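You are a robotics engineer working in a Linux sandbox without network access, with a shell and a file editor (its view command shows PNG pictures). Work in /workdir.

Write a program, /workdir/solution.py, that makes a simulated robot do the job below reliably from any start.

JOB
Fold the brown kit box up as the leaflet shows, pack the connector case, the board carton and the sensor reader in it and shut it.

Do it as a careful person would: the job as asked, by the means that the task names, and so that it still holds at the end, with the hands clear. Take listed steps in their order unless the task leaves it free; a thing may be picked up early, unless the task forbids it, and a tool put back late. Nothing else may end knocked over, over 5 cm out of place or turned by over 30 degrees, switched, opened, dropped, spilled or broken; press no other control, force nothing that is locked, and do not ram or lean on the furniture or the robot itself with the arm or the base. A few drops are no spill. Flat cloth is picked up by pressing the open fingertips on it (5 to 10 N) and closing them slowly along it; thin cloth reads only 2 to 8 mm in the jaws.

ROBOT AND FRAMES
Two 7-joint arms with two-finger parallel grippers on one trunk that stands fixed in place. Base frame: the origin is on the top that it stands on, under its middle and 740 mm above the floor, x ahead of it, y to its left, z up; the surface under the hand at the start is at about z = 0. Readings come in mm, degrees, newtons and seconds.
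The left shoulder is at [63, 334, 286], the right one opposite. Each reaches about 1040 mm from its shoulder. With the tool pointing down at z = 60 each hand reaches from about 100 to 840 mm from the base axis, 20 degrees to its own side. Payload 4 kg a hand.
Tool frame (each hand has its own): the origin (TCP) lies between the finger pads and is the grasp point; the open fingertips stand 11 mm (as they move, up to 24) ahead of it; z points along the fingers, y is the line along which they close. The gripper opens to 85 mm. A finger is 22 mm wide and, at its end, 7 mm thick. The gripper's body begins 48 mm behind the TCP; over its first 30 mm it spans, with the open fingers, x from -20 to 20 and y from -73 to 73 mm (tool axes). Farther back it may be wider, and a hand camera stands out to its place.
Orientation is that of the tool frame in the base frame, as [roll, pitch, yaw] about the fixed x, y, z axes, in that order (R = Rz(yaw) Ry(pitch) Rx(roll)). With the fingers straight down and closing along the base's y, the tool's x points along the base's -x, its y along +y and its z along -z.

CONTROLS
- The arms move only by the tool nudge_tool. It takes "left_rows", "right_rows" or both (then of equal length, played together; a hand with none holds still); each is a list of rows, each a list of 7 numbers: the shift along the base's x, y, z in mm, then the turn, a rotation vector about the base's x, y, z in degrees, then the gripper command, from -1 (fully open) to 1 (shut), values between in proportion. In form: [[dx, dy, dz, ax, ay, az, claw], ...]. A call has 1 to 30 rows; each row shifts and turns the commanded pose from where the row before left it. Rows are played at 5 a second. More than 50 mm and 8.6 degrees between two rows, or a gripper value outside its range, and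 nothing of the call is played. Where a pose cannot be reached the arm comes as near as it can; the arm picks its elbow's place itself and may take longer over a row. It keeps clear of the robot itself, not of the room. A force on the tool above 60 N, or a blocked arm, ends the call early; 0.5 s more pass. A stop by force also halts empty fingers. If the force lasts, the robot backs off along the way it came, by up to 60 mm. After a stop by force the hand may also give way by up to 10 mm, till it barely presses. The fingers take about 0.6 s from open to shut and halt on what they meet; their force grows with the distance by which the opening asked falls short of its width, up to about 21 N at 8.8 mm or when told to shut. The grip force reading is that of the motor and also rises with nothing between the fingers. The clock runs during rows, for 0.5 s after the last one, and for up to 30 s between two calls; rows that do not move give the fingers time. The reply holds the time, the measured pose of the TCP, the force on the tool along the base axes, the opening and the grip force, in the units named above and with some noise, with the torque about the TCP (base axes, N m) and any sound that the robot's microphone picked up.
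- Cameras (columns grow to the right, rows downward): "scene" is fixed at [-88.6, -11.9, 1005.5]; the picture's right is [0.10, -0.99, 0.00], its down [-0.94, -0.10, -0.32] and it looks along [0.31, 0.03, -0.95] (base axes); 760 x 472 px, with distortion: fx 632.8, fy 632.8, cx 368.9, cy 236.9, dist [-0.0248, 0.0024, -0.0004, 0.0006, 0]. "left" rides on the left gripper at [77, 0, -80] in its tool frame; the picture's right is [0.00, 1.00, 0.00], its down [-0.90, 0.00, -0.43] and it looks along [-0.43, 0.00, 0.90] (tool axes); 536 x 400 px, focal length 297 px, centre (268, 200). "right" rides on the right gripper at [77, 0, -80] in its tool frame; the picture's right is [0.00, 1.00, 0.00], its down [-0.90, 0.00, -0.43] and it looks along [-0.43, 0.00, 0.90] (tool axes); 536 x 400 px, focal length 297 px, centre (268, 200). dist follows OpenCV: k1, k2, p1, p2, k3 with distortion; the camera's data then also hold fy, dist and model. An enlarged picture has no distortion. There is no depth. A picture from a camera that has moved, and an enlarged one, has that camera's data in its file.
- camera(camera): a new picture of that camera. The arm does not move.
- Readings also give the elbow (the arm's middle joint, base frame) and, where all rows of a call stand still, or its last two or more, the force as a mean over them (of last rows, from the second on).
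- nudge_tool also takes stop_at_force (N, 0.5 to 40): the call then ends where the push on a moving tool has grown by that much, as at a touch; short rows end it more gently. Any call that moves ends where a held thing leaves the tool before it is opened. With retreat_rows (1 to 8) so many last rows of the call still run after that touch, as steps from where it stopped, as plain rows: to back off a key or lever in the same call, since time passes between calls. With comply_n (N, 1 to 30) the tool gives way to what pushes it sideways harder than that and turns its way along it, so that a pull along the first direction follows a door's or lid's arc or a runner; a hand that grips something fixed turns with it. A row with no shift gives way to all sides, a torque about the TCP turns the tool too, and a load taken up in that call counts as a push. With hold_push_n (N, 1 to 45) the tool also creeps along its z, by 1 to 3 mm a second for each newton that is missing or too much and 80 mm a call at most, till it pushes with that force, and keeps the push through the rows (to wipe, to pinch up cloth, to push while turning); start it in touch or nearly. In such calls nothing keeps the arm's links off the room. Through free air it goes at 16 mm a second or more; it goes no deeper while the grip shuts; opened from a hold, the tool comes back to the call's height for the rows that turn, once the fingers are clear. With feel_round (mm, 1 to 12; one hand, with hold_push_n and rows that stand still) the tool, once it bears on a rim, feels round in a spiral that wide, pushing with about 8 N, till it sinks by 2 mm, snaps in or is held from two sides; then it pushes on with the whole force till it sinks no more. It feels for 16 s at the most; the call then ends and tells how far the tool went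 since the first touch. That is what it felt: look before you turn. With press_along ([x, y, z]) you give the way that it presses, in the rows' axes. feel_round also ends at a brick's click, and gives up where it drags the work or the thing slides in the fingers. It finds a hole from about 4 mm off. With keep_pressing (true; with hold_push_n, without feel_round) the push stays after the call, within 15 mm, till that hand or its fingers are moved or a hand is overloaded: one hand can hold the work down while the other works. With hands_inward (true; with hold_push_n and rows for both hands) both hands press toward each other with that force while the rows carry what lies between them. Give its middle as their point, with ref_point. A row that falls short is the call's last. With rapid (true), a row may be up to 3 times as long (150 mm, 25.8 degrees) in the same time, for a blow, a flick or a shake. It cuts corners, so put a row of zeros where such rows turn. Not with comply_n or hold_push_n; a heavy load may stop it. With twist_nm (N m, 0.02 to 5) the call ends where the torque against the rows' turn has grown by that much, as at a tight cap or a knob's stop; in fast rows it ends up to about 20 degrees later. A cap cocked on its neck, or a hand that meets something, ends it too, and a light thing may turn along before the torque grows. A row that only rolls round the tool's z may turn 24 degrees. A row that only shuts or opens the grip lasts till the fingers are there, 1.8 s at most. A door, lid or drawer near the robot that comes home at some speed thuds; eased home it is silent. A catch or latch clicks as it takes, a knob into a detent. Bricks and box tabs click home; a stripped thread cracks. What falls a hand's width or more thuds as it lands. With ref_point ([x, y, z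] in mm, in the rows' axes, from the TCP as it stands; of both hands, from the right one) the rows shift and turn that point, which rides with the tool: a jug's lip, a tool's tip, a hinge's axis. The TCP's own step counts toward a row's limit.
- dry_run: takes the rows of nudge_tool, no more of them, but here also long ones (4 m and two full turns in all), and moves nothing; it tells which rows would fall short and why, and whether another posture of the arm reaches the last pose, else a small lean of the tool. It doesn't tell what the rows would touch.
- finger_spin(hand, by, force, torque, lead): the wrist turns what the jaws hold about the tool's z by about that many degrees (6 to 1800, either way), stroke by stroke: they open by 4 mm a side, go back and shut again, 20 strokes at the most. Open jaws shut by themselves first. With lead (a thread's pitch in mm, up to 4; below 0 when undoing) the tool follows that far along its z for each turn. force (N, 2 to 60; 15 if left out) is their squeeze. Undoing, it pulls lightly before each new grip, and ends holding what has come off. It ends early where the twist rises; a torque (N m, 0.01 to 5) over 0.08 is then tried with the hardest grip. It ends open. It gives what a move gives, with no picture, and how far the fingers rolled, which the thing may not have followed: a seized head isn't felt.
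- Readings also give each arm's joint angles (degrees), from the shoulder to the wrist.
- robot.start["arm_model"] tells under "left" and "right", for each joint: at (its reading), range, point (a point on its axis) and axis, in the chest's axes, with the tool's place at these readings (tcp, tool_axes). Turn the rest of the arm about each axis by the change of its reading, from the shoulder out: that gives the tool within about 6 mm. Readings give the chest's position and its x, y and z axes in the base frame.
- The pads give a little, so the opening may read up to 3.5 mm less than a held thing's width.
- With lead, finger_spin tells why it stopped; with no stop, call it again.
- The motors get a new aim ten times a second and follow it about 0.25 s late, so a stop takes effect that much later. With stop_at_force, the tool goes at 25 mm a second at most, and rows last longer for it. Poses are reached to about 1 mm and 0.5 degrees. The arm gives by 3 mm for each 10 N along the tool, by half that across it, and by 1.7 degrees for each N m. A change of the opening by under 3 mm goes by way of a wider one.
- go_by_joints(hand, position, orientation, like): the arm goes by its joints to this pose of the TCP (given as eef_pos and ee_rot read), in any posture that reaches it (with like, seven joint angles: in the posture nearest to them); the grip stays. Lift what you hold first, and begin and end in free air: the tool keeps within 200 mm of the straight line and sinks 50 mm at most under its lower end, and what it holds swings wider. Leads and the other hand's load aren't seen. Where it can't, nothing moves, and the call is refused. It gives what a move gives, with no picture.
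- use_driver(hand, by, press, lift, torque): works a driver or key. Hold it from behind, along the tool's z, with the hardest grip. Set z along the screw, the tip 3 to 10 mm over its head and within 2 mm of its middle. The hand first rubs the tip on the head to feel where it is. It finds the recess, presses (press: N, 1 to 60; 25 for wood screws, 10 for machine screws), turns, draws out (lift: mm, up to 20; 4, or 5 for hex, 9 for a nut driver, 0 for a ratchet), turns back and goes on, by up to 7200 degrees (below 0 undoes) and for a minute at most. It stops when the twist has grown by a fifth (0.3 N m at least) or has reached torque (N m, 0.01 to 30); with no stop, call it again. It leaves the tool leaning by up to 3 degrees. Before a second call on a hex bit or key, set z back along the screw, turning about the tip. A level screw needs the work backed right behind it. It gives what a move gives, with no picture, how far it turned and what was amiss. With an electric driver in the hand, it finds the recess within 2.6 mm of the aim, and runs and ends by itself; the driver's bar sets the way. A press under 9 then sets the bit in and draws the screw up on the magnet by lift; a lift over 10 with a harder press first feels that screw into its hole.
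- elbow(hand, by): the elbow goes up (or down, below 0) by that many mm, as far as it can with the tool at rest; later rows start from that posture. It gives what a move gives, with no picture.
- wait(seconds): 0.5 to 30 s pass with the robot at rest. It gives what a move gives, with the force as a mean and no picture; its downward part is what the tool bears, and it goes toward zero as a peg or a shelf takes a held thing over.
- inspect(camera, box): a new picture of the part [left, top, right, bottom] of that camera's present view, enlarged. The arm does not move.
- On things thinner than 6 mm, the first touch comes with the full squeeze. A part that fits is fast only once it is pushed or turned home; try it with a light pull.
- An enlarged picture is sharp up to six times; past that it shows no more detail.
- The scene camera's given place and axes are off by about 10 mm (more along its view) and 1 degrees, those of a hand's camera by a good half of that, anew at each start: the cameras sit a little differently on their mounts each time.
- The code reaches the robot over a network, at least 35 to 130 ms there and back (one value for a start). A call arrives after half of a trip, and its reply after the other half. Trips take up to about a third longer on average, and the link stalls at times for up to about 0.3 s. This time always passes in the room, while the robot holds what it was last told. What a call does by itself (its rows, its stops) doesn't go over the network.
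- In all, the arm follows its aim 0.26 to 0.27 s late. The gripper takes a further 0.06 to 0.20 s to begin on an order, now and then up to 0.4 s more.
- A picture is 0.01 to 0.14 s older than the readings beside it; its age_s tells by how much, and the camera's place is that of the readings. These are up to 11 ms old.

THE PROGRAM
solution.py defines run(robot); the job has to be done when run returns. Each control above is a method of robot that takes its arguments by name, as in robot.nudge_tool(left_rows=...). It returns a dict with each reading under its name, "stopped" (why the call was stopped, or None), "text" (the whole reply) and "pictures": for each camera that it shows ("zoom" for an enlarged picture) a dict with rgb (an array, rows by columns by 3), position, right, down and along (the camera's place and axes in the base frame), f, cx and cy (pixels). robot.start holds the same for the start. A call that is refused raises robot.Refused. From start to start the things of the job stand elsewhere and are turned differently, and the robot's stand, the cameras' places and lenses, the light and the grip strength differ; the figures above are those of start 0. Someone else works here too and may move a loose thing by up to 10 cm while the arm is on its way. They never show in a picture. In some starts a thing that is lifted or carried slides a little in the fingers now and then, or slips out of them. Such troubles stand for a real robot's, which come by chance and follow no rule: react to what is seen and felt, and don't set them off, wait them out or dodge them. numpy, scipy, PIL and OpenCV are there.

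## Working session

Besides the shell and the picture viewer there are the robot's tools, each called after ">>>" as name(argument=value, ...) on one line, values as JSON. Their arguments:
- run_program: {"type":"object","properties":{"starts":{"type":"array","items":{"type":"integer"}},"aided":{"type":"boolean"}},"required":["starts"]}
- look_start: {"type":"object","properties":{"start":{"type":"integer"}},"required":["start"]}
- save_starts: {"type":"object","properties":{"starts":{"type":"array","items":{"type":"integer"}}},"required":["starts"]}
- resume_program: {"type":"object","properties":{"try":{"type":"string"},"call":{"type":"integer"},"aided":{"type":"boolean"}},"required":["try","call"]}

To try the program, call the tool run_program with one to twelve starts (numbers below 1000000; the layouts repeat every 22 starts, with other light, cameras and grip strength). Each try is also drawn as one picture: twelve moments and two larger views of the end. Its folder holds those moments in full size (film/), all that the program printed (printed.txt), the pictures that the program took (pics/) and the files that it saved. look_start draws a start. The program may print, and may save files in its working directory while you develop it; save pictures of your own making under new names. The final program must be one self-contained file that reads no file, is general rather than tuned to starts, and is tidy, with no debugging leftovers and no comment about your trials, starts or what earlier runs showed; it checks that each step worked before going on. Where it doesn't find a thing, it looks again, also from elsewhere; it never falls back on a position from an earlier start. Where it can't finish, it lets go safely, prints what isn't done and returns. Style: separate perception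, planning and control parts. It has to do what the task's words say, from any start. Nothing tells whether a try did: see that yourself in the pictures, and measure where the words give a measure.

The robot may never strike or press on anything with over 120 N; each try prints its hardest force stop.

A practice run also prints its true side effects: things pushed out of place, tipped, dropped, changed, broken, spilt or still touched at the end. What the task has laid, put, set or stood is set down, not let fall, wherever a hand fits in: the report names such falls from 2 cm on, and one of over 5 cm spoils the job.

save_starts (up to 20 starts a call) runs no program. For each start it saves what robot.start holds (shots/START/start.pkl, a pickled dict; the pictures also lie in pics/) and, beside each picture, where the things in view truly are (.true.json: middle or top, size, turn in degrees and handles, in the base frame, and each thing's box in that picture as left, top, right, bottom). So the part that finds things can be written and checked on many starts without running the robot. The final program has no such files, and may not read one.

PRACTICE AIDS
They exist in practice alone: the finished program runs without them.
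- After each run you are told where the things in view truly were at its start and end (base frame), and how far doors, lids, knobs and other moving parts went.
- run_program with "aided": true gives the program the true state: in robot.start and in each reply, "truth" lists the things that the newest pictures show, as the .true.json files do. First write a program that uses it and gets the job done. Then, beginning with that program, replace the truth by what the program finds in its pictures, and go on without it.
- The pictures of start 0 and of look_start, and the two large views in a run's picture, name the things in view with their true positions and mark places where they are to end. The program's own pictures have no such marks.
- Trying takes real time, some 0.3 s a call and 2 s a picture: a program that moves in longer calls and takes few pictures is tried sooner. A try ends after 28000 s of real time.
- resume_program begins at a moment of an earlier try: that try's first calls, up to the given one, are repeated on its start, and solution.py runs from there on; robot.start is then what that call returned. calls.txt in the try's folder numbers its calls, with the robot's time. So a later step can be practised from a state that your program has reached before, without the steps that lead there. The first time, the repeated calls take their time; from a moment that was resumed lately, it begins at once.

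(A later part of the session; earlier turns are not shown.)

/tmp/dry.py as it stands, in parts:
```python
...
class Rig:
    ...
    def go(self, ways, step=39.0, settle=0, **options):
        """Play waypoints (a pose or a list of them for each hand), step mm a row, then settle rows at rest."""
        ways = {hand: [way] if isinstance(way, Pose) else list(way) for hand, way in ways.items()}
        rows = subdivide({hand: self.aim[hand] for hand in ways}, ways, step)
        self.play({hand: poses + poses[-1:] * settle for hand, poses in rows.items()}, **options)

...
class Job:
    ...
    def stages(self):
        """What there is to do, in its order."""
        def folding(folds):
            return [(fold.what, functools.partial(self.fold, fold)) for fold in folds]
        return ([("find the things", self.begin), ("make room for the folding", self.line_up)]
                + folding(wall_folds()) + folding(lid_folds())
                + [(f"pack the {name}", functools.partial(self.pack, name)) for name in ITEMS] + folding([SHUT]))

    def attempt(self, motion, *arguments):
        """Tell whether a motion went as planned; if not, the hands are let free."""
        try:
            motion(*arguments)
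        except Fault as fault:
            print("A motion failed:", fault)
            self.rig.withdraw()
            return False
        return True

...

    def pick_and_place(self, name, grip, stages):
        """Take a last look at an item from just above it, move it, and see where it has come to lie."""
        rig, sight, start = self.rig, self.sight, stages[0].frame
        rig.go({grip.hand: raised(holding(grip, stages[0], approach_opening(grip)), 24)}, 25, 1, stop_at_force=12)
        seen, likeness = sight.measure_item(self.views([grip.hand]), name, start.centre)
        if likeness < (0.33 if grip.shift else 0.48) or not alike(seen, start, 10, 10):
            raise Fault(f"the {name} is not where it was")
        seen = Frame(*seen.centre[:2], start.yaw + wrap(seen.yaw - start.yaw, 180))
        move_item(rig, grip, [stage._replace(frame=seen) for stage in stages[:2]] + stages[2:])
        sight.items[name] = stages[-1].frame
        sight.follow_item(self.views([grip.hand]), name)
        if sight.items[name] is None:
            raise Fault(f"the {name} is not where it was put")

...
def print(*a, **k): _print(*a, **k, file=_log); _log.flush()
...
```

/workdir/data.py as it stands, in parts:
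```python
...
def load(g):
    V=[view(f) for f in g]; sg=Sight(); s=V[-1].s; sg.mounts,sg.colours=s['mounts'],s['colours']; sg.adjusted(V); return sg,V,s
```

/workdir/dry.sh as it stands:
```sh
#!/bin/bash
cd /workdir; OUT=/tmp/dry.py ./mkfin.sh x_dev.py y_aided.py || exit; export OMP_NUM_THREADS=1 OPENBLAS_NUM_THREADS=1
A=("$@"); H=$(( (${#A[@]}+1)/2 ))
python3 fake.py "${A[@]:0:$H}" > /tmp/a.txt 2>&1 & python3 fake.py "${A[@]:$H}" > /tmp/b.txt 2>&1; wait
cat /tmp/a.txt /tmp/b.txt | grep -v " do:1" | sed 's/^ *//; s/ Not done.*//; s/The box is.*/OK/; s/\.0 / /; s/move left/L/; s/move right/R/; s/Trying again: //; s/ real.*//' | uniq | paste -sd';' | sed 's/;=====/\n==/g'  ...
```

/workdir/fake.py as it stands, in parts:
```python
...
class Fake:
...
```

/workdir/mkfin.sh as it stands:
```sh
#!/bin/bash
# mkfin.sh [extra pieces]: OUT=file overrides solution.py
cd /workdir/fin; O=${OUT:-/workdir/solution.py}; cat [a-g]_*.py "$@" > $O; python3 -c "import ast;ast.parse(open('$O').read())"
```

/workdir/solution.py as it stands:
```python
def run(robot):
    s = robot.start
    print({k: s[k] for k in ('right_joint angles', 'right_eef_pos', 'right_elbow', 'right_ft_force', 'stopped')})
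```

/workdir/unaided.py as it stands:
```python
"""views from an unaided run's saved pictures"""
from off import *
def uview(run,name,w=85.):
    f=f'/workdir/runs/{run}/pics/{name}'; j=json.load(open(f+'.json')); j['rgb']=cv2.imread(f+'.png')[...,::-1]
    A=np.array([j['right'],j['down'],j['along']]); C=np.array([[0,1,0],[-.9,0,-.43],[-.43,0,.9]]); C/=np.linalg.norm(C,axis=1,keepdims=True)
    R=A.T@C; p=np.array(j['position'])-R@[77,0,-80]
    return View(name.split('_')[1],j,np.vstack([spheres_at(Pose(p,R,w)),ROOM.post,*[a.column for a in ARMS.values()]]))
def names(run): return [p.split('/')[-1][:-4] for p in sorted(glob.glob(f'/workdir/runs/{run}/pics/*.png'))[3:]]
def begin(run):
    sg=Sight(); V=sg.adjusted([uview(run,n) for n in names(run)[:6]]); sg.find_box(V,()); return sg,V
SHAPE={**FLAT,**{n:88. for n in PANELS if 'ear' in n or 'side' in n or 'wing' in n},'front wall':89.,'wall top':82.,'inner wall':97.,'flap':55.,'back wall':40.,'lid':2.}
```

View /workdir/v/a.png

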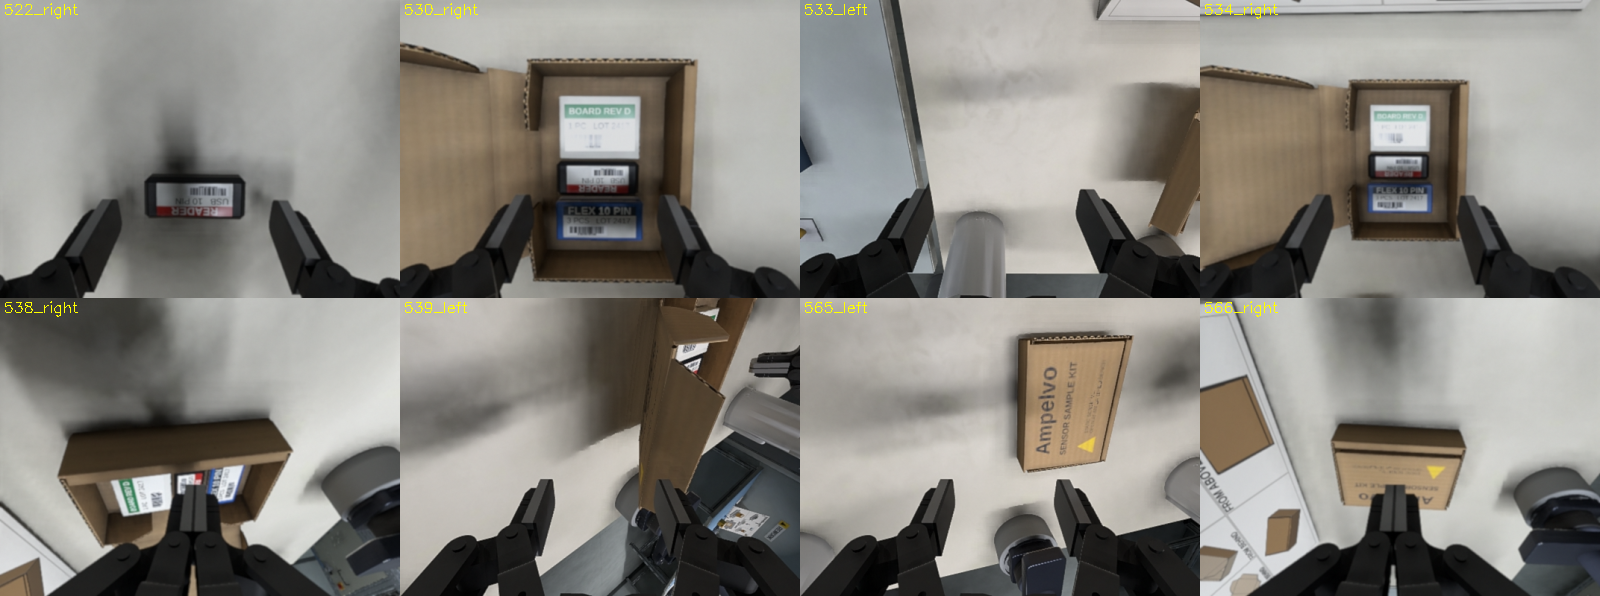

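```bash
cd /workdir && cat fin/y_aided.py fake.py | cut -c1-220
```

```text
def use_truth(s, *a):
    s.box, s.angles = tframe('brown kit box'), tangles(); return True
Sight.follow_box = Sight.find_box = use_truth
Sight.follow_item = lambda s, views, name: s.items.update({name: tframe(name)})
Sight.measure_item = lambda s, views, name, near: (tframe(name), 1)
Sight.has_moved = lambda s, views: s.box.apart(tframe('brown kit box'), 100) > 6
if not REAL:
    Sight.adjusted = lambda s, v: v
    def find_leaflet(v): t = D.truth['box leaflet']; return Frame(*(np.array(t['centre']) - 93.5 * heading(t['yaw'] + 90))[:2], t['yaw'] + 90)
    def find_bench_end(v): return D.job.rig.robot.end
"""kinematic dry run: python3 fake.py LAYOUT..."""
import sys,pickle,json,numpy as np,os
from scipy.spatial.transform import Rotation
from lay import things
class Fake:
    class Refused(Exception): pass
    def __init__(s,n):
        st=pickle.load(open(f'/workdir/shots/{n}/start.pkl','rb')); s.T=things(n)
        for k in G['PANELS']:
            if k!='base': s.T[G['TN'][k]]={'name':G['TN'][k],'now':0.}
        s.arms={h:G['Arm'](st['arm_model'][h],np.array(st['chest position'])) for h in G['HANDS']}
        s.q={h:np.array(st[h+'_joint angles']) for h in s.arms}; s.t=0; s.end=float(os.environ.get('END',510 if n in(1,4,7,16,18) else 410))
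        s.cmd={h:G['Pose'](*s.arms[h].forward(s.q[h])[:2],85.) for h in s.arms}
        s.start=dict(st,truth=list(s.T.values()))
    def reply(s):
        r={'time':s.t,'stopped':None,'text':'','pictures':{},'truth':list(s.T.values())}
        fr=sys._getframe(); names={}
        while fr: names[fr.f_code.co_name]=fr.f_locals; fr=fr.f_back
        for h,c in s.cmd.items():
            F=np.zeros(3); p=c.p; w=c.w
            if 'crease' in names and 'engage' not in names and h==names['crease']['hand']: F=20*names['crease']['out']; p=p+(6*names['crease']['out'] if 'missing' not in names['crease'] else 0)
            if 'slide' in names and 'hover' not in names: F=names['slide']['self'].box.axes[:,0]*(6 if h=='right' else -6)
            if 'drag' in names and w<1 and 'hover' not in names and 'fly' not in names: w=9
            if 'roll_front' in names and w<1 and h=='right' and 'engage' not in names and 'raise_front' not in names: w=9; r['text']='heard: click'
            if 'raise_front' in names and h=='right': F=names['raise_front']['self'].box.axes[:,0]*6
            if 'move_item' in names and h==names['move_item']['grip'].hand: w=max(w,names['move_item']['grip'].width-1.5)
            r.update({h+'_eef_pos':p,h+'_ee_rot':Rotation.from_matrix(c.R).as_euler('xyz',degrees=True),h+'_width':w,h+'_ft_force':F,h+'_joint angles':s.q[h]})
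        return r
    def nudge_tool(s,left_rows=None,right_rows=None,**k):
        for h,rows in(('left',left_rows),('right',right_rows)):
            for r in rows or []:
                assert np.linalg.norm(r[:3])<=50 and np.linalg.norm(r[3:6])<=8.6
                c=s.cmd[h]; s.cmd[h]=G['Pose'](c.p+r[:3],G['turn'](r[3:6])@c.R,(1-r[6])*42.5)
                q=s.arms[h].follow(s.q[h],s.cmd[h],40)
                if q is not None: s.q[h]=q
        s.t+=0.65+0.2*len(left_rows or right_rows); return s.reply()
    def go_by_joints(s,hand,position,orientation,like):
        s.t+=1+np.abs(s.q[hand]-like).max()/20
        s.q[hand]=np.array(like); s.cmd[hand]=G['Pose'](np.array(position),Rotation.from_euler('xyz',orientation,degrees=True).as_matrix(),s.cmd[hand].w); return s.reply()
    def camera(s,**k): return s.reply()
    inspect=wait=camera
    def put(s,name,f): s.T[name].update(centre=[*f.centre[:2],2],yaw=f.yaw)
    def moved(s,stages):
        n=min(G['ITEMS'],key=lambda n:np.linalg.norm(np.array(s.T[n]['centre'][:2])-stages[0].frame.centre[:2])); s.put(n,stages[-1].frame)
    def effect(s,m,a,job):
        n=m.__name__; A={}
        if n=='slide': s.put('brown kit box',a[0].frames[-1])
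        if n=='drag': s.put('brown kit box',a[0])
        if n=='crease': A={a[1]:50 if a[1]=='flap' else 88}
        if n=='ear': A={a[1]:83,a[1].split()[0]+' side':79}
        if n=='stand': A={a[1]:88}
        if n=='roll_front': A={'front wall':90,'wall top':85,'inner wall':95}
        if n=='back_wall': A={'back wall':41,'lid':3}
        if n=='shut': A={'back wall':87,'lid':91,'flap':86}
        for k,v in A.items(): s.T[G['TN'][k]]['now']=v
for n in sys.argv[1:]:
    print('=====',n); G={}; exec(compile(open('/tmp/dry.py').read(),'dry.py','exec'),G)
    G['run'](Fake(int(n)))
```

```bash
cd /workdir && python3 - <<'E'
s=open('fake.py').read()
s=s.replace("""    G['run'](Fake(int(n)))""","""    if os.environ.get('SLIP'):
        def slipping(rig,grip,stages,real=G['move_item'],c=[0]):
            c[0]+=1
            if c[0]%2==0: return real(rig,grip,stages)
            way=stages[:2] if os.environ['SLIP']=='1' else stages[:-1]
            rig.go({grip.hand:[G['holding'](grip,x,grip.width-12) for x in way]},20); raise G['Fault']('slip')
        G['move_item']=slipping
    G['run'](Fake(int(n)))""")
open('fake.py','w').write(s)
E
for k in 1 2; do SLIP=$k LAMP=7 W=3000 ./dry.sh 18 7 1 4 | sed 's/;L [^;]*//g; s/A motion failed: //g; s/pick_and_place/pp/g'; done
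```

```text
===== 18;slip;R 0 9 0 66.0 15 z18 n4 286 -95 > 325 -245;slip;slip;slip;R 180 -9 0 66.0 15 z58 n4 325 -245 > 232 -46;lampJ shut attempt:1761 7;OK;END #539 t1070
== 7;slip;lamp pp attempt:1761 7 row5/5;lampJ pp attempt:1761 7;slip;lamp pp attempt:1761 7 row5/5;lampJ pp attempt:1761 7;R 90 -14 0 28.0 15 z18 n4 242 -243 > 316 -212;slip;R 180 -9 0 66.0 15 z18 n4 316 -212 > 325 -245;slip;lamp pp attempt:1761 7 row4/4;lampJ pp attempt:1761 7;slip;lamp pp attempt:1761 7 row4/4;lampJ pp attempt:1761 7;slip;lamp pp attempt:1761 7 row3/3;lampJ pp attempt:1761 7;R 180 -4 0 66.0 150 z58 n4 325 -245 > 232 -46;! pp sensor reader move_item:1689 -7 r-post 30 21 | 13 rj4;! pp sensor reader move_item:1697 -6 r-post 30 21 | 13 rj4;! pp sensor reader move_item:1698 -7 r-post 30 21 | 14 rj4;lampJ shut attempt:1761 7;OK;END #613 t1220
== 1;slip;slip;slip;R 90 14 0 28.0 15 z18 n4 112 -118 > 240 285;slip;slip;slip;lampJ shut attempt:1761 7;OK;END #609 t1220
== 4;slip;slip;R 180 -4 0 66.0 15 z18 n4 80 -81 > 156 -56;slip;R 180 -9 0 66.0 80 z18 n4 156 -56 > 325 -245;slip;slip;slip;R 180 -4 0 66.0 150 z58 n4 325 -245 > 232 -46;lampJ shut attempt:1761 7;OK;END #613 t1227
Still running in the background as job /tmp/bash_jobs.1000/24b88fe42ee8 (pid 15011).
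```

```bash
cd /workdir && cat /tmp/bash_jobs.1000/24b88fe42ee8/stdout | tail -5 | cut -c1-900; cat /tmp/a.txt /tmp/b.txt | cut -c1-150 | tail -50; ps aux | grep fake | head
```

```text
===== 18;slip;R 0 9 0 66.0 15 z18 n4 286 -95 > 325 -245;slip;slip;slip;R 180 -9 0 66.0 15 z58 n4 325 -245 > 232 -46;lampJ shut attempt:1761 7;OK;END #539 t1070
== 7;slip;lamp pp attempt:1761 7 row5/5;lampJ pp attempt:1761 7;slip;lamp pp attempt:1761 7 row5/5;lampJ pp attempt:1761 7;R 90 -14 0 28.0 15 z18 n4 242 -243 > 316 -212;slip;R 180 -9 0 66.0 15 z18 n4 316 -212 > 325 -245;slip;lamp pp attempt:1761 7 row4/4;lampJ pp attempt:1761 7;slip;lamp pp attempt:1761 7 row4/4;lampJ pp attempt:1761 7;slip;lamp pp attempt:1761 7 row3/3;lampJ pp attempt:1761 7;R 180 -4 0 66.0 150 z58 n4 325 -245 > 232 -46;! pp sensor reader move_item:1689 -7 r-post 30 21 | 13 rj4;! pp sensor reader move_item:1697 -6 r-post 30 21 | 13 rj4;! pp sensor reader move_item:1698 -7 r-post 30 21 | 14 rj4;lampJ shut attempt:1761 7;OK;END #613 t1220
== 1;slip;slip;slip;R 90 14 0 28.0 15 z18 n4 112 -118 > 240 285;slip;slip;slip;lampJ shut attempt:1761 7;OK;END #609 t1220
== 4;slip;slip;R 180 -4 0 66.0 15 z18 n4 80 -81 > 156 -56;slip;R 180 -9 0 66.0 80 z18 n4 156 -56 > 325 -245;slip;slip;slip;R 180 -4 0 66.0 150 z58 n4 325 -245 > 232 -46;lampJ shut attempt:1761 7;OK;END #613 t1227
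  move left 90 0 0.0 32.0 0 z18 n4 320 218 > 322 278
A motion failed: slip
  lamp pick_and_place attempt:1761 7 row5/5
  lampJ pick_and_place attempt:1761 7
  move right 90 -14 0.0 28.0 15 z18 n4 242 -243 > 316 -212
A motion failed: slip
  lamp pick_and_place attempt:1761 7 row3/3
  lampJ pick_and_place attempt:1761 7
  move right 180 -9 0.0 66.0 15 z18 n4 316 -212 > 325 -245
A motion failed: slip
  lamp pick_and_place attempt:1761 7 row4/4
  lampJ pick_and_place attempt:1761 7
  move left 90 4 0.0 32.0 0 z58 n7 322 278 > 198 -49
A motion failed: slip
  lamp pick_and_place attempt:1761 7 row4/4
  lampJ pick_and_place attempt:1761 7
  move left -90 27 0.0 48.0 0 z70 n7 239 339 > 274 -49
A motion failed: slip
===== 1
A motion failed: slip
  move left 180 27 0.0 70.0 0 z18 n5 178 377 > 322 355
A motion failed: slip
  move left -90 0 0.0 48.0 0 z33 n4 300 427 > 322 278
A motion failed: slip
  move right 90 14 0.0 28.0 15 z18 n4 112 -118 > 240 285
A motion failed: slip
  move left -90 4 0.0 32.0 0 z58 n7 322 355 > 198 -49
A motion failed: slip
  move left 90 9 0.0 48.0 0 z58 n7 322 278 > 274 -49
A motion failed: slip
  move left 180 27 0.0 66.0 0 z150 n4 240 285 > 232 -46
  lampJ shut attempt:1761 7
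The box is folded, packed and shut.
END #611 t1242 real 185
===== 4
A motion failed: slip
  move left 180 27 0.0 70.0 0 z18 n4 184 381 > 322 278
A motion failed: slip
  move right 180 -4 0.0 66.0 15 z18 n4 80 -81 > 156 -56
A motion failed: slip
  move right 180 -9 0.0 66.0 80 z18 n4 156 -56 > 325 -245
A motion failed: slip
  move left 90 4 0.0 32.0 0 z58 n7 322 278 > 198 -49
A motion failed: slip
  move left 90 14 0.0 48.0 0 z58 n7 291 377 > 274 -49
A motion failed: slip
  move right 180 -4 0.0 66.0 150 z58 n4 325 -245 > 232 -46
  lampJ shut attempt:1761 7
The box is folded, packed and shut.
END #613 t1248 real 146
agent    15291  0.0  0.0   4320  2672 ?        S    06:18   0:00 grep fake
```

```bash
sleep 240; cat /tmp/a.txt | cut -c1-150 | tail -14; ps aux | grep fake.py | head -3
```

```text
  lampJ pick_and_place attempt:1761 7
  move left 90 4 0.0 32.0 0 z58 n7 322 278 > 198 -49
A motion failed: slip
  lamp pick_and_place attempt:1761 7 row4/4
  lampJ pick_and_place attempt:1761 7
  move left -90 27 0.0 48.0 0 z70 n7 239 339 > 274 -49
A motion failed: slip
  move right 180 -4 0.0 66.0 150 z58 n4 325 -245 > 232 -46
  ! pick_and_place sensor reader move_item:1689 -7 r-post 30 21 | 13 rj4
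  ! pick_and_place sensor reader move_item:1697 -6 r-post 30 21 | 13 rj4
  ! pick_and_place sensor reader move_item:1698 -7 r-post 30 21 | 14 rj4
  lampJ shut attempt:1761 7
The box is folded, packed and shut.
END #615 t1263 real 415
agent    15322  0.0  0.0   4320  2684 ?        S    06:22   0:00 grep fake.py
```

```bash
cd /workdir && LAMP=6 W=3000 ./dry.sh 0 2 3 5 8 9 10 11 12 13 14 15 17 19 20 21 | sed 's/;[LR] [^;]*//g; s/;! *begin[^;]*//; s/;lamp *begin[^;]*//'
```

```text
===== 0;OK;END #449 t806
== 2;OK;END #451 t809
== 3;OK;END #450 t798
== 5;lampJ  attempt:1761 4;OK;END #442 t784
== 8;OK;END #441 t797
== 9;OK;END #453 t819
== 10;OK;END #453 t826
== 11;OK;END #442 t797
== 12;OK;END #449 t800
== 13;OK;END #465 t820
== 14;OK;END #450 t803
== 15;OK;END #453 t829
== 17;OK;END #452 t817
== 19;OK;END #452 t805
== 20;OK;END #452 t799
== 21;OK;END #454 t824
```

```bash
cd /workdir && cp /tmp/reach.pkl /tmp/reach_old.pkl && time timeout 570 python3 t_reach.py 240 | cut -c1-80 | paste -sd' '; python3 -c "
import pickle; R=pickle.load(open('/tmp/reach_old.pkl','rb')); print(len(R),[r[0] for r in R if not r[-2]])"
```

```text
400 [13, 42, 51, 70, 113, 117, 131, 223, 226, 229, 242, 350, 360, 365]
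real	9m30.033s
user	0m1.194s
sys	0m0.248s
```

```bash
cd /workdir && pkill -f t_reach; ./mkfin.sh && awk 'length>120' solution.py; rm -rf fin_ctx13b; cp -r fin fin_ctx13b; (nohup python3 t_reach.py 400 > /tmp/reach_new.txt 2>&1 &)
```

```text
(no output)
```

>>> run_program(starts=[132,133,134,135,136,137,138,139,141,148,149,150])

```text
start 132: the program ran to its end; ended at 1009 s after 454 calls; force stops 0; side effects: none; picture: runs/085_start132/film.png
truly, at the start (base frame, mm): brown kit box middle [152.0, -25.0, 2.0], turned -60.0 degrees; brown kit box inside top [154.0, -24.0, 3.0], turned -60.0 degrees; board carton middle [183.0, 201.0, 9.0], turned 22.0 degrees; sensor reader middle [236.0, -201.0, 9.0], turned -159.0 degrees; box leaflet middle [518.0, -38.0, 133.0], turned -89.0 degrees; brown kit box right lid wing middle [325.0, -24.0, 2.0], turned to 0.0 degrees (shut 90.0, open 0.0); brown kit box right back ear middle [266.0, -70.0, 2.0], turned to 0.0 degrees (shut 90.0, open 0.0); brown kit box lid flap middle [337.0, 82.0, 2.0], turned to 0.0 degrees (shut 90.0, open 0.0); brown kit box lid middle [280.0, 49.0, 2.0], turned to -0.0 degrees (shut 90.0, open 0.0); brown kit box right side middle [201.0, -108.0, 2.0], turned to 0.0 degrees (shut 90.0, open 0.0); brown kit box back wall middle [218.0, 13.0, 2.0], turned to -0.0 degrees (shut 90.0, open 0.0); brown kit box left lid wing middle [239.0, 124.0, 2.0], turned to 0.0 degrees (shut 90.0, open 0.0); brown kit box right front ear middle [134.0, -147.0, 2.0], turned to -0.0 degrees (shut 90.0, open 0.0)
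truly, at the end (base frame, mm): brown kit box middle [239.0, -50.0, 2.0], turned -2.0 degrees; brown kit box inside top [239.0, -48.0, 3.0], turned -2.0 degrees; brown kit box wall top middle [237.0, -103.0, 41.0], turned to 81.6 degrees (shut 90.0, open 0.0); brown kit box lid flap middle [237.0, -95.0, 30.0], turned to 88.3 degrees (shut 90.0, open 0.0); brown kit box back wall middle [241.0, 8.0, 21.0], turned to 87.0 degrees (shut 90.0, open 0.0); brown kit box front wall middle [237.0, -106.0, 21.0], turned to 89.3 degrees (shut 90.0, open 0.0); brown kit box inner wall middle [237.0, -99.0, 22.0], turned to 97.2 degrees (shut 90.0, open 0.0); brown kit box lid middle [239.0, -43.0, 43.0], turned to 90.5 degrees (shut 90.0, open 0.0); brown kit box right front ear middle [289.0, -105.0, 22.0], turned to 89.5 degrees (shut 90.0, open 0.0); brown kit box right back ear middle [295.0, 2.0, 21.0], turned to 89.2 degrees (shut 90.0, open 0.0); brown kit box left lid wing middle [166.0, -43.0, 29.0], turned to 87.5 degrees (shut 90.0, open 0.0); brown kit box right lid wing middle [312.0, -48.0, 29.0], turned to 86.8 degrees (shut 90.0, open 0.0); brown kit box left side middle [162.0, -47.0, 21.0], turned to 88.6 degrees (shut 90.0, open 0.0); brown kit box right side middle [316.0, -52.0, 21.0], turned to 88.6 degrees (shut 90.0, open 0.0); box leaflet middle [518.0, -38.0, 133.0], turned -89.0 degrees
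truly, parts that move: brown kit box right lid wing turns from 90 (shut) to 0 (open) degrees: 0 at the start, 0 to 164.1 on the way, 86.8 at the end; brown kit box right back ear turns from 90 (shut) to 0 (open) degrees: 0 at the start, -77.3 to 156.3 on the way, 89.2 at the end; brown kit box lid flap turns from 90 (shut) to 0 (open) degrees: 0 at the start, -0.1 to 109.2 on the way, 88.3 at the end; brown kit box lid turns from 90 (shut) to 0 (open) degrees: -0 at the start, -0 to 90.5 on the way, 90.5 at the end; brown kit box right side turns from 90 (shut) to 0 (open) degrees: 0 at the start, 0 to 160.6 on the way, 88.6 at the end; brown kit box back wall turns from 90 (shut) to 0 (open) degrees: -0 at the start, -0.3 to 90.7 on the way, 87 at the end; brown kit box left lid wing turns from 90 (shut) to 0 (open) degrees: 0 at the start, 0 to 165 on the way, 87.5 at the end; brown kit box right front ear turns from 90 (shut) to 0 (open) degrees: -0 at the start, -75.6 to 164 on the way, 89.5 at the end
The box is folded, packed and shut.

start 133: the program ran to its end; ended at 1177 s after 529 calls; force stops 0; side effects: none; picture: runs/085_start133/film.png
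truly, at the start (base frame, mm): brown kit box middle [78.0, 160.0, 2.0], turned -125.0 degrees; connector case middle [178.0, 377.0, 9.0], turned 160.0 degrees; brown kit box inside top [79.0, 159.0, 3.0], turned -125.0 degrees; board carton middle [300.0, 427.0, 9.0], turned -144.0 degrees; sensor reader middle [112.0, -118.0, 9.0], turned -5.0 degrees; box leaflet middle [488.0, 164.0, 133.0], turned -92.0 degrees; brown kit box lid flap middle [253.0, 36.0, 2.0], turned to 0.0 degrees (shut 90.0, open 0.0); brown kit box left lid wing middle [250.0, 144.0, 2.0], turned to 0.0 degrees (shut 90.0, open 0.0); brown kit box lid middle [198.0, 75.0, 2.0], turned to -0.0 degrees (shut 90.0, open 0.0); brown kit box right lid wing middle [151.0, 3.0, 2.0], turned to 0.0 degrees (shut 90.0, open 0.0); brown kit box left back ear middle [195.0, 194.0, 2.0], turned to 0.0 degrees (shut 90.0, open 0.0); brown kit box back wall middle [140.0, 116.0, 2.0], turned to -0.0 degrees (shut 90.0, open 0.0); brown kit box right back ear middle [85.0, 38.0, 2.0], turned to 0.0 degrees (shut 90.0, open 0.0); brown kit box left side middle [133.0, 238.0, 2.0], turned to 0.0 degrees (shut 90.0, open 0.0)
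truly, at the end (base frame, mm): brown kit box middle [242.0, -48.0, 2.0], turned -2.0 degrees; brown kit box inside top [242.0, -46.0, 3.0], turned -2.0 degrees; brown kit box wall top middle [240.0, -101.0, 41.0], turned to 82.0 degrees (shut 90.0, open 0.0); brown kit box lid flap middle [241.0, -93.0, 29.0], turned to 87.5 degrees (shut 90.0, open 0.0); brown kit box back wall middle [245.0, 10.0, 21.0], turned to 86.5 degrees (shut 90.0, open 0.0); brown kit box front wall middle [240.0, -105.0, 21.0], turned to 89.2 degrees (shut 90.0, open 0.0); brown kit box inner wall middle [240.0, -98.0, 22.0], turned to 96.8 degrees (shut 90.0, open 0.0); brown kit box lid middle [243.0, -41.0, 42.0], turned to 91.3 degrees (shut 90.0, open 0.0); brown kit box right front ear middle [293.0, -103.0, 21.0], turned to 89.5 degrees (shut 90.0, open 0.0); brown kit box right back ear middle [299.0, 3.0, 21.0], turned to 89.2 degrees (shut 90.0, open 0.0); brown kit box left lid wing middle [170.0, -41.0, 29.0], turned to 86.8 degrees (shut 90.0, open 0.0); brown kit box right lid wing middle [315.0, -46.0, 29.0], turned to 88.2 degrees (shut 90.0, open 0.0); brown kit box left side middle [165.0, -45.0, 21.0], turned to 88.6 degrees (shut 90.0, open 0.0); brown kit box right side middle [319.0, -51.0, 21.0], turned to 88.8 degrees (shut 90.0, open 0.0); box leaflet middle [490.0, 166.0, 133.0], turned -92.0 degrees
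truly, parts that move: brown kit box lid flap turns from 90 (shut) to 0 (open) degrees: 0 at the start, 0 to 110.5 on the way, 87.5 at the end; brown kit box left lid wing turns from 90 (shut) to 0 (open) degrees: 0 at the start, 0 to 163.8 on the way, 86.8 at the end; brown kit box lid turns from 90 (shut) to 0 (open) degrees: -0 at the start, -0.7 to 91.3 on the way, 91.3 at the end; brown kit box right lid wing turns from 90 (shut) to 0 (open) degrees: 0 at the start, -0.1 to 164.7 on the way, 88.2 at the end; brown kit box left back ear turns from 90 (shut) to 0 (open) degrees: 0 at the start, -78.9 to 155.4 on the way, 89.2 at the end; brown kit box back wall turns from 90 (shut) to 0 (open) degrees: -0 at the start, -0.2 to 90.7 on the way, 86.5 at the end; brown kit box right back ear turns from 90 (shut) to 0 (open) degrees: 0 at the start, -78 to 156.1 on the way, 89.2 at the end; brown kit box left side turns from 90 (shut) to 0 (open) degrees: 0 at the start, 0 to 160.9 on the way, 88.6 at the end
A motion failed: stopped in row 8 (left hand): the held thing left the tool; the commanded pose is now the measured one
The box is folded, packed and shut.

start 134: the program ran to its end; ended at 993 s after 458 calls; force stops 0; side effects: none; picture: runs/085_start134/film.png
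truly, at the start (base frame, mm): brown kit box middle [158.0, 11.0, 2.0], turned -115.0 degrees; connector case middle [323.0, 147.0, 9.0], turned -168.0 degrees; brown kit box inside top [160.0, 10.0, 3.0], turned -115.0 degrees; board carton middle [228.0, 163.0, 9.0], turned 104.0 degrees; sensor reader middle [160.0, -264.0, 9.0], turned 66.0 degrees; box leaflet middle [498.0, 87.0, 133.0], turned -96.0 degrees; brown kit box lid flap middle [351.0, -81.0, 2.0], turned to -0.0 degrees (shut 90.0, open 0.0); brown kit box lid middle [291.0, -53.0, 2.0], turned to -0.0 degrees (shut 90.0, open 0.0); brown kit box right lid wing middle [257.0, -131.0, 2.0], turned to 0.0 degrees (shut 90.0, open 0.0); brown kit box left lid wing middle [330.0, 24.0, 2.0], turned to 0.0 degrees (shut 90.0, open 0.0); brown kit box back wall middle [227.0, -22.0, 2.0], turned to 0.0 degrees (shut 90.0, open 0.0); brown kit box right back ear middle [185.0, -108.0, 2.0], turned to 0.0 degrees (shut 90.0, open 0.0); brown kit box left back ear middle [268.0, 65.0, 2.0], turned to 0.0 degrees (shut 90.0, open 0.0); brown kit box right side middle [117.0, -76.0, 2.0], turned to -0.0 degrees (shut 90.0, open 0.0); brown kit box left side middle [200.0, 97.0, 2.0], turned to -0.0 degrees (shut 90.0, open 0.0)
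truly, at the end (base frame, mm): brown kit box middle [241.0, -50.0, 2.0], turned -2.0 degrees; brown kit box inside top [241.0, -48.0, 3.0], turned -2.0 degrees; brown kit box wall top middle [239.0, -103.0, 41.0], turned to 82.0 degrees (shut 90.0, open 0.0); brown kit box lid flap middle [239.0, -95.0, 30.0], turned to 88.1 degrees (shut 90.0, open 0.0); brown kit box front wall middle [239.0, -106.0, 21.0], turned to 89.2 degrees (shut 90.0, open 0.0); brown kit box back wall middle [242.0, 8.0, 21.0], turned to 86.8 degrees (shut 90.0, open 0.0); brown kit box inner wall middle [239.0, -99.0, 22.0], turned to 96.9 degrees (shut 90.0, open 0.0); brown kit box lid middle [241.0, -42.0, 43.0], turned to 90.6 degrees (shut 90.0, open 0.0); brown kit box right front ear middle [292.0, -104.0, 22.0], turned to 89.5 degrees (shut 90.0, open 0.0); brown kit box right back ear middle [297.0, 2.0, 21.0], turned to 89.2 degrees (shut 90.0, open 0.0); brown kit box left lid wing middle [168.0, -43.0, 29.0], turned to 86.7 degrees (shut 90.0, open 0.0); brown kit box right lid wing middle [313.0, -47.0, 29.0], turned to 89.1 degrees (shut 90.0, open 0.0); brown kit box right side middle [318.0, -52.0, 21.0], turned to 88.6 degrees (shut 90.0, open 0.0); brown kit box left side middle [164.0, -47.0, 21.0], turned to 88.6 degrees (shut 90.0, open 0.0); box leaflet middle [498.0, 87.0, 133.0], turned -96.0 degrees
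truly, parts that move: brown kit box lid flap turns from 90 (shut) to 0 (open) degrees: -0 at the start, -0.1 to 104.6 on the way, 88.1 at the end; brown kit box lid turns from 90 (shut) to 0 (open) degrees: -0 at the start, -0.2 to 90.6 on the way, 90.6 at the end; brown kit box right lid wing turns from 90 (shut) to 0 (open) degrees: 0 at the start, 0 to 164.6 on the way, 89.1 at the end; brown kit box left lid wing turns from 90 (shut) to 0 (open) degrees: 0 at the start, 0 to 163.1 on the way, 86.7 at the end; brown kit box back wall turns from 90 (shut) to 0 (open) degrees: 0 at the start, -0.2 to 90.7 on the way, 86.8 at the end; brown kit box right back ear turns from 90 (shut) to 0 (open) degrees: 0 at the start, -78.1 to 155.8 on the way, 89.2 at the end; brown kit box left back ear turns from 90 (shut) to 0 (open) degrees: 0 at the start, -77.8 to 152.5 on the way, 89.2 at the end; brown kit box right side turns from 90 (shut) to 0 (open) degrees: -0 at the start, -0 to 160.8 on the way, 88.6 at the end
The box is folded, packed and shut.

start 135: the program ran to its end; ended at 970 s after 453 calls; force stops 0; side effects: none; picture: runs/085_start135/film.png
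truly, at the start (base frame, mm): brown kit box middle [154.0, -48.0, 2.0], turned -60.0 degrees; connector case middle [257.0, 265.0, 9.0], turned -138.0 degrees; brown kit box inside top [156.0, -47.0, 3.0], turned -60.0 degrees; board carton middle [351.0, 198.0, 9.0], turned 164.0 degrees; sensor reader middle [328.0, -178.0, 9.0], turned 67.0 degrees; box leaflet middle [504.0, 0.0, 133.0], turned -90.0 degrees; brown kit box lid flap middle [339.0, 59.0, 2.0], turned to 0.0 degrees (shut 90.0, open 0.0); brown kit box right lid wing middle [327.0, -48.0, 2.0], turned to 0.0 degrees (shut 90.0, open 0.0); brown kit box left lid wing middle [241.0, 101.0, 2.0], turned to 0.0 degrees (shut 90.0, open 0.0); brown kit box lid middle [282.0, 25.0, 2.0], turned to -0.0 degrees (shut 90.0, open 0.0); brown kit box right back ear middle [268.0, -93.0, 2.0], turned to 0.0 degrees (shut 90.0, open 0.0); brown kit box left back ear middle [172.0, 72.0, 2.0], turned to 0.0 degrees (shut 90.0, open 0.0); brown kit box back wall middle [220.0, -10.0, 2.0], turned to -0.0 degrees (shut 90.0, open 0.0); brown kit box right side middle [202.0, -132.0, 2.0], turned to 0.0 degrees (shut 90.0, open 0.0); brown kit box right front ear middle [135.0, -170.0, 2.0], turned to -0.0 degrees (shut 90.0, open 0.0)
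truly, at the end (base frame, mm): brown kit box inside top [238.0, -49.0, 3.0], turned -2.0 degrees; brown kit box wall top middle [237.0, -104.0, 41.0], turned to 81.8 degrees (shut 90.0, open 0.0); brown kit box lid flap middle [237.0, -96.0, 30.0], turned to 87.8 degrees (shut 90.0, open 0.0); brown kit box back wall middle [240.0, 7.0, 21.0], turned to 86.4 degrees (shut 90.0, open 0.0); brown kit box front wall middle [237.0, -108.0, 21.0], turned to 89.2 degrees (shut 90.0, open 0.0); brown kit box inner wall middle [237.0, -101.0, 22.0], turned to 97.1 degrees (shut 90.0, open 0.0); brown kit box lid middle [239.0, -43.0, 43.0], turned to 90.8 degrees (shut 90.0, open 0.0); brown kit box right front ear middle [289.0, -106.0, 21.0], turned to 89.5 degrees (shut 90.0, open 0.0); brown kit box right back ear middle [295.0, 1.0, 21.0], turned to 89.2 degrees (shut 90.0, open 0.0); brown kit box left lid wing middle [166.0, -44.0, 29.0], turned to 88.7 degrees (shut 90.0, open 0.0); brown kit box right lid wing middle [311.0, -49.0, 29.0], turned to 86.9 degrees (shut 90.0, open 0.0); brown kit box right side middle [315.0, -53.0, 21.0], turned to 89.0 degrees (shut 90.0, open 0.0); brown kit box left side middle [161.0, -49.0, 21.0], turned to 88.5 degrees (shut 90.0, open 0.0); box leaflet middle [504.0, 0.0, 133.0], turned -90.0 degrees
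truly, parts that move: brown kit box lid flap turns from 90 (shut) to 0 (open) degrees: 0 at the start, -0.1 to 104.8 on the way, 87.8 at the end; brown kit box right lid wing turns from 90 (shut) to 0 (open) degrees: 0 at the start, 0 to 163.6 on the way, 86.9 at the end; brown kit box left lid wing turns from 90 (shut) to 0 (open) degrees: 0 at the start, 0 to 164.2 on the way, 88.7 at the end; brown kit box lid turns from 90 (shut) to 0 (open) degrees: -0 at the start, -0.7 to 90.8 on the way, 90.8 at the end; brown kit box right back ear turns from 90 (shut) to 0 (open) degrees: 0 at the start, -76.9 to 159 on the way, 89.2 at the end; brown kit box left back ear turns from 90 (shut) to 0 (open) degrees: 0 at the start, -78.1 to 153.2 on the way, 89.1 at the end; brown kit box back wall turns from 90 (shut) to 0 (open) degrees: -0 at the start, -0.2 to 90.7 on the way, 86.4 at the end; brown kit box right side turns from 90 (shut) to 0 (open) degrees: 0 at the start, 0 to 160.4 on the way, 89 at the end
The box is folded, packed and shut.

start 136: the program ran to its end; ended at 1173 s after 497 calls; force stops 0; side effects: none; picture: runs/085_start136/film.png
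truly, at the start (base frame, mm): brown kit box middle [69.0, 165.0, 2.0], turned -115.0 degrees; connector case middle [184.0, 381.0, 9.0], turned -169.0 degrees; brown kit box inside top [70.0, 164.0, 3.0], turned -115.0 degrees; board carton middle [291.0, 377.0, 9.0], turned -137.0 degrees; sensor reader middle [80.0, -81.0, 9.0], turned 139.0 degrees; box leaflet middle [483.0, 42.0, 133.0], turned -93.0 degrees; brown kit box lid flap middle [263.0, 76.0, 2.0], turned to 0.0 degrees (shut 90.0, open 0.0); brown kit box lid middle [202.0, 103.0, 2.0], turned to -0.0 degrees (shut 90.0, open 0.0); brown kit box right lid wing middle [169.0, 24.0, 2.0], turned to 0.0 degrees (shut 90.0, open 0.0); brown kit box left lid wing middle [240.0, 181.0, 2.0], turned to 0.0 degrees (shut 90.0, open 0.0); hub hood middle [245.0, 825.0, 40.0], turned -90.0 degrees; brown kit box back wall middle [138.0, 133.0, 2.0], turned to -0.0 degrees (shut 90.0, open 0.0); brown kit box right back ear middle [97.0, 46.0, 2.0], turned to 0.0 degrees (shut 90.0, open 0.0); brown kit box left back ear middle [177.0, 220.0, 2.0], turned to 0.0 degrees (shut 90.0, open 0.0)
truly, at the end (base frame, mm): brown kit box middle [241.0, -49.0, 2.0], turned -1.0 degrees; brown kit box inside top [241.0, -48.0, 3.0], turned -1.0 degrees; brown kit box wall top middle [240.0, -103.0, 41.0], turned to 82.6 degrees (shut 90.0, open 0.0); brown kit box lid flap middle [240.0, -95.0, 30.0], turned to 87.5 degrees (shut 90.0, open 0.0); brown kit box front wall middle [240.0, -106.0, 21.0], turned to 89.2 degrees (shut 90.0, open 0.0); brown kit box back wall middle [242.0, 8.0, 21.0], turned to 86.5 degrees (shut 90.0, open 0.0); brown kit box inner wall middle [240.0, -99.0, 22.0], turned to 96.4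 degrees (shut 90.0, open 0.0); brown kit box lid middle [241.0, -42.0, 43.0], turned to 91.1 degrees (shut 90.0, open 0.0); brown kit box right front ear middle [293.0, -104.0, 21.0], turned to 89.5 degrees (shut 90.0, open 0.0); brown kit box right back ear middle [297.0, 3.0, 21.0], turned to 89.2 degrees (shut 90.0, open 0.0); brown kit box left lid wing middle [169.0, -43.0, 29.0], turned to 88.7 degrees (shut 90.0, open 0.0); brown kit box right lid wing middle [314.0, -47.0, 29.0], turned to 88.5 degrees (shut 90.0, open 0.0); brown kit box right side middle [318.0, -51.0, 21.0], turned to 89.0 degrees (shut 90.0, open 0.0); brown kit box left side middle [164.0, -48.0, 21.0], turned to 88.6 degrees (shut 90.0, open 0.0); box leaflet middle [487.0, 45.0, 133.0], turned -93.0 degrees
truly, parts that move: brown kit box lid flap turns from 90 (shut) to 0 (open) degrees: 0 at the start, -0.1 to 108.4 on the way, 87.5 at the end; brown kit box lid turns from 90 (shut) to 0 (open) degrees: -0 at the start, -0 to 91.1 on the way, 91.1 at the end; brown kit box right lid wing turns from 90 (shut) to 0 (open) degrees: 0 at the start, -0.1 to 164.7 on the way, 88.5 at the end; brown kit box left lid wing turns from 90 (shut) to 0 (open) degrees: 0 at the start, 0 to 165.6 on the way, 88.7 at the end; brown kit box back wall turns from 90 (shut) to 0 (open) degrees: -0 at the start, -0.3 to 90.7 on the way, 86.5 at the end; brown kit box right back ear turns from 90 (shut) to 0 (open) degrees: 0 at the start, -78.4 to 156.8 on the way, 89.2 at the end; brown kit box left back ear turns from 90 (shut) to 0 (open) degrees: 0 at the start, -78.7 to 154.6 on the way, 89.2 at the end; brown kit box right side turns from 90 (shut) to 0 (open) degrees: 0 at the start, -0.1 to 160.7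 on the way, 89 at the end
A motion failed: the board carton is not where it was
The box is folded, packed and shut.

start 137: the program ran to its end; ended at 34 s after 19 calls; force stops 0; side effects: none; picture: runs/085_start137/film.png
truly, at the start (base frame, mm): brown kit box middle [169.0, -64.0, 2.0], turned -92.0 degrees; connector case middle [64.0, 165.0, 9.0], turned 88.0 degrees; brown kit box inside top [171.0, -64.0, 3.0], turned -92.0 degrees; board carton middle [285.0, 93.0, 9.0], turned -120.0 degrees; sensor reader middle [311.0, -263.0, 9.0], turned -24.0 degrees; box leaflet middle [499.0, 90.0, 133.0], turned -84.0 degrees; brown kit box left lid wing middle [322.0, 16.0, 2.0], turned to 0.0 degrees (shut 90.0, open 0.0); brown kit box right lid wing middle [316.0, -156.0, 2.0], turned to 0.0 degrees (shut 90.0, open 0.0); brown kit box right back ear middle [241.0, -163.0, 2.0], turned to 0.0 degrees (shut 90.0, open 0.0); brown kit box lid flap middle [383.0, -72.0, 2.0], turned to 0.0 degrees (shut 90.0, open 0.0); brown kit box left back ear middle [248.0, 29.0, 2.0], turned to 0.0 degrees (shut 90.0, open 0.0); brown kit box right side middle [166.0, -161.0, 2.0], turned to 0.0 degrees (shut 90.0, open 0.0); brown kit box lid middle [316.0, -70.0, 2.0], turned to -0.0 degrees (shut 90.0, open 0.0); brown kit box back wall middle [245.0, -67.0, 2.0], turned to -0.0 degrees (shut 90.0, open 0.0); brown kit box right front ear middle [88.0, -157.0, 2.0], turned to -0.0 degrees (shut 90.0, open 0.0); brown kit box left side middle [173.0, 32.0, 2.0], turned to 0.0 degrees (shut 90.0, open 0.0)
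truly, at the end (base frame, mm): brown kit box middle [169.0, -64.0, 2.0], turned -92.0 degrees; connector case middle [64.0, 165.0, 9.0], turned 88.0 degrees; brown kit box inside top [171.0, -64.0, 3.0], turned -92.0 degrees; board carton middle [285.0, 93.0, 9.0], turned -120.0 degrees; sensor reader middle [311.0, -263.0, 9.0], turned -24.0 degrees; box leaflet middle [499.0, 90.0, 133.0], turned -84.0 degrees; brown kit box left lid wing middle [322.0, 16.0, 2.0], turned to 0.0 degrees (shut 90.0, open 0.0); brown kit box left back ear middle [248.0, 29.0, 2.0], turned to 0.0 degrees (shut 90.0, open 0.0); brown kit box right lid wing middle [316.0, -156.0, 2.0], turned to 0.0 degrees (shut 90.0, open 0.0); brown kit box right back ear middle [241.0, -163.0, 2.0], turned to 0.0 degrees (shut 90.0, open 0.0); brown kit box lid flap middle [383.0, -72.0, 2.0], turned to 0.0 degrees (shut 90.0, open 0.0); brown kit box lid middle [316.0, -70.0, 2.0], turned to -0.0 degrees (shut 90.0, open 0.0); brown kit box right side middle [166.0, -161.0, 2.0], turned to 0.0 degrees (shut 90.0, open 0.0); brown kit box back wall middle [245.0, -67.0, 2.0], turned to -0.0 degrees (shut 90.0, open 0.0); brown kit box left side middle [173.0, 32.0, 2.0], turned to 0.0 degrees (shut 90.0, open 0.0); brown kit box right front ear middle [88.0, -157.0, 2.0], turned to -0.0 degrees (shut 90.0, open 0.0)
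truly, parts that move: brown kit box left lid wing turns from 90 (shut) to 0 (open) degrees: 0 at the start, 0 to 0 on the way, 0 at the end; brown kit box right lid wing turns from 90 (shut) to 0 (open) degrees: 0 at the start, 0 to 0 on the way, 0 at the end; brown kit box right back ear turns from 90 (shut) to 0 (open) degrees: 0 at the start, 0 to 0 on the way, 0 at the end; brown kit box lid flap turns from 90 (shut) to 0 (open) degrees: 0 at the start, 0 to 0 on the way, 0 at the end; brown kit box left back ear turns from 90 (shut) to 0 (open) degrees: 0 at the start, 0 to 0 on the way, 0 at the end; brown kit box right side turns from 90 (shut) to 0 (open) degrees: 0 at the start, 0 to 0 on the way, 0 at the end; brown kit box lid turns from 90 (shut) to 0 (open) degrees: -0 at the start, -0 to -0 on the way, -0 at the end; brown kit box back wall turns from 90 (shut) to 0 (open) degrees: -0 at the start, -0 to -0 on the way, -0 at the end
A motion failed: no free way for the hands
A motion failed: no free way for the hands
A motion failed: no free way for the hands
A motion failed: no free way for the hands
A motion failed: no free way for the hands
A motion failed: no free way for the hands
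A motion failed: no free way for the hands
A motion failed: no free way for the hands
A motion failed: no free way for the hands
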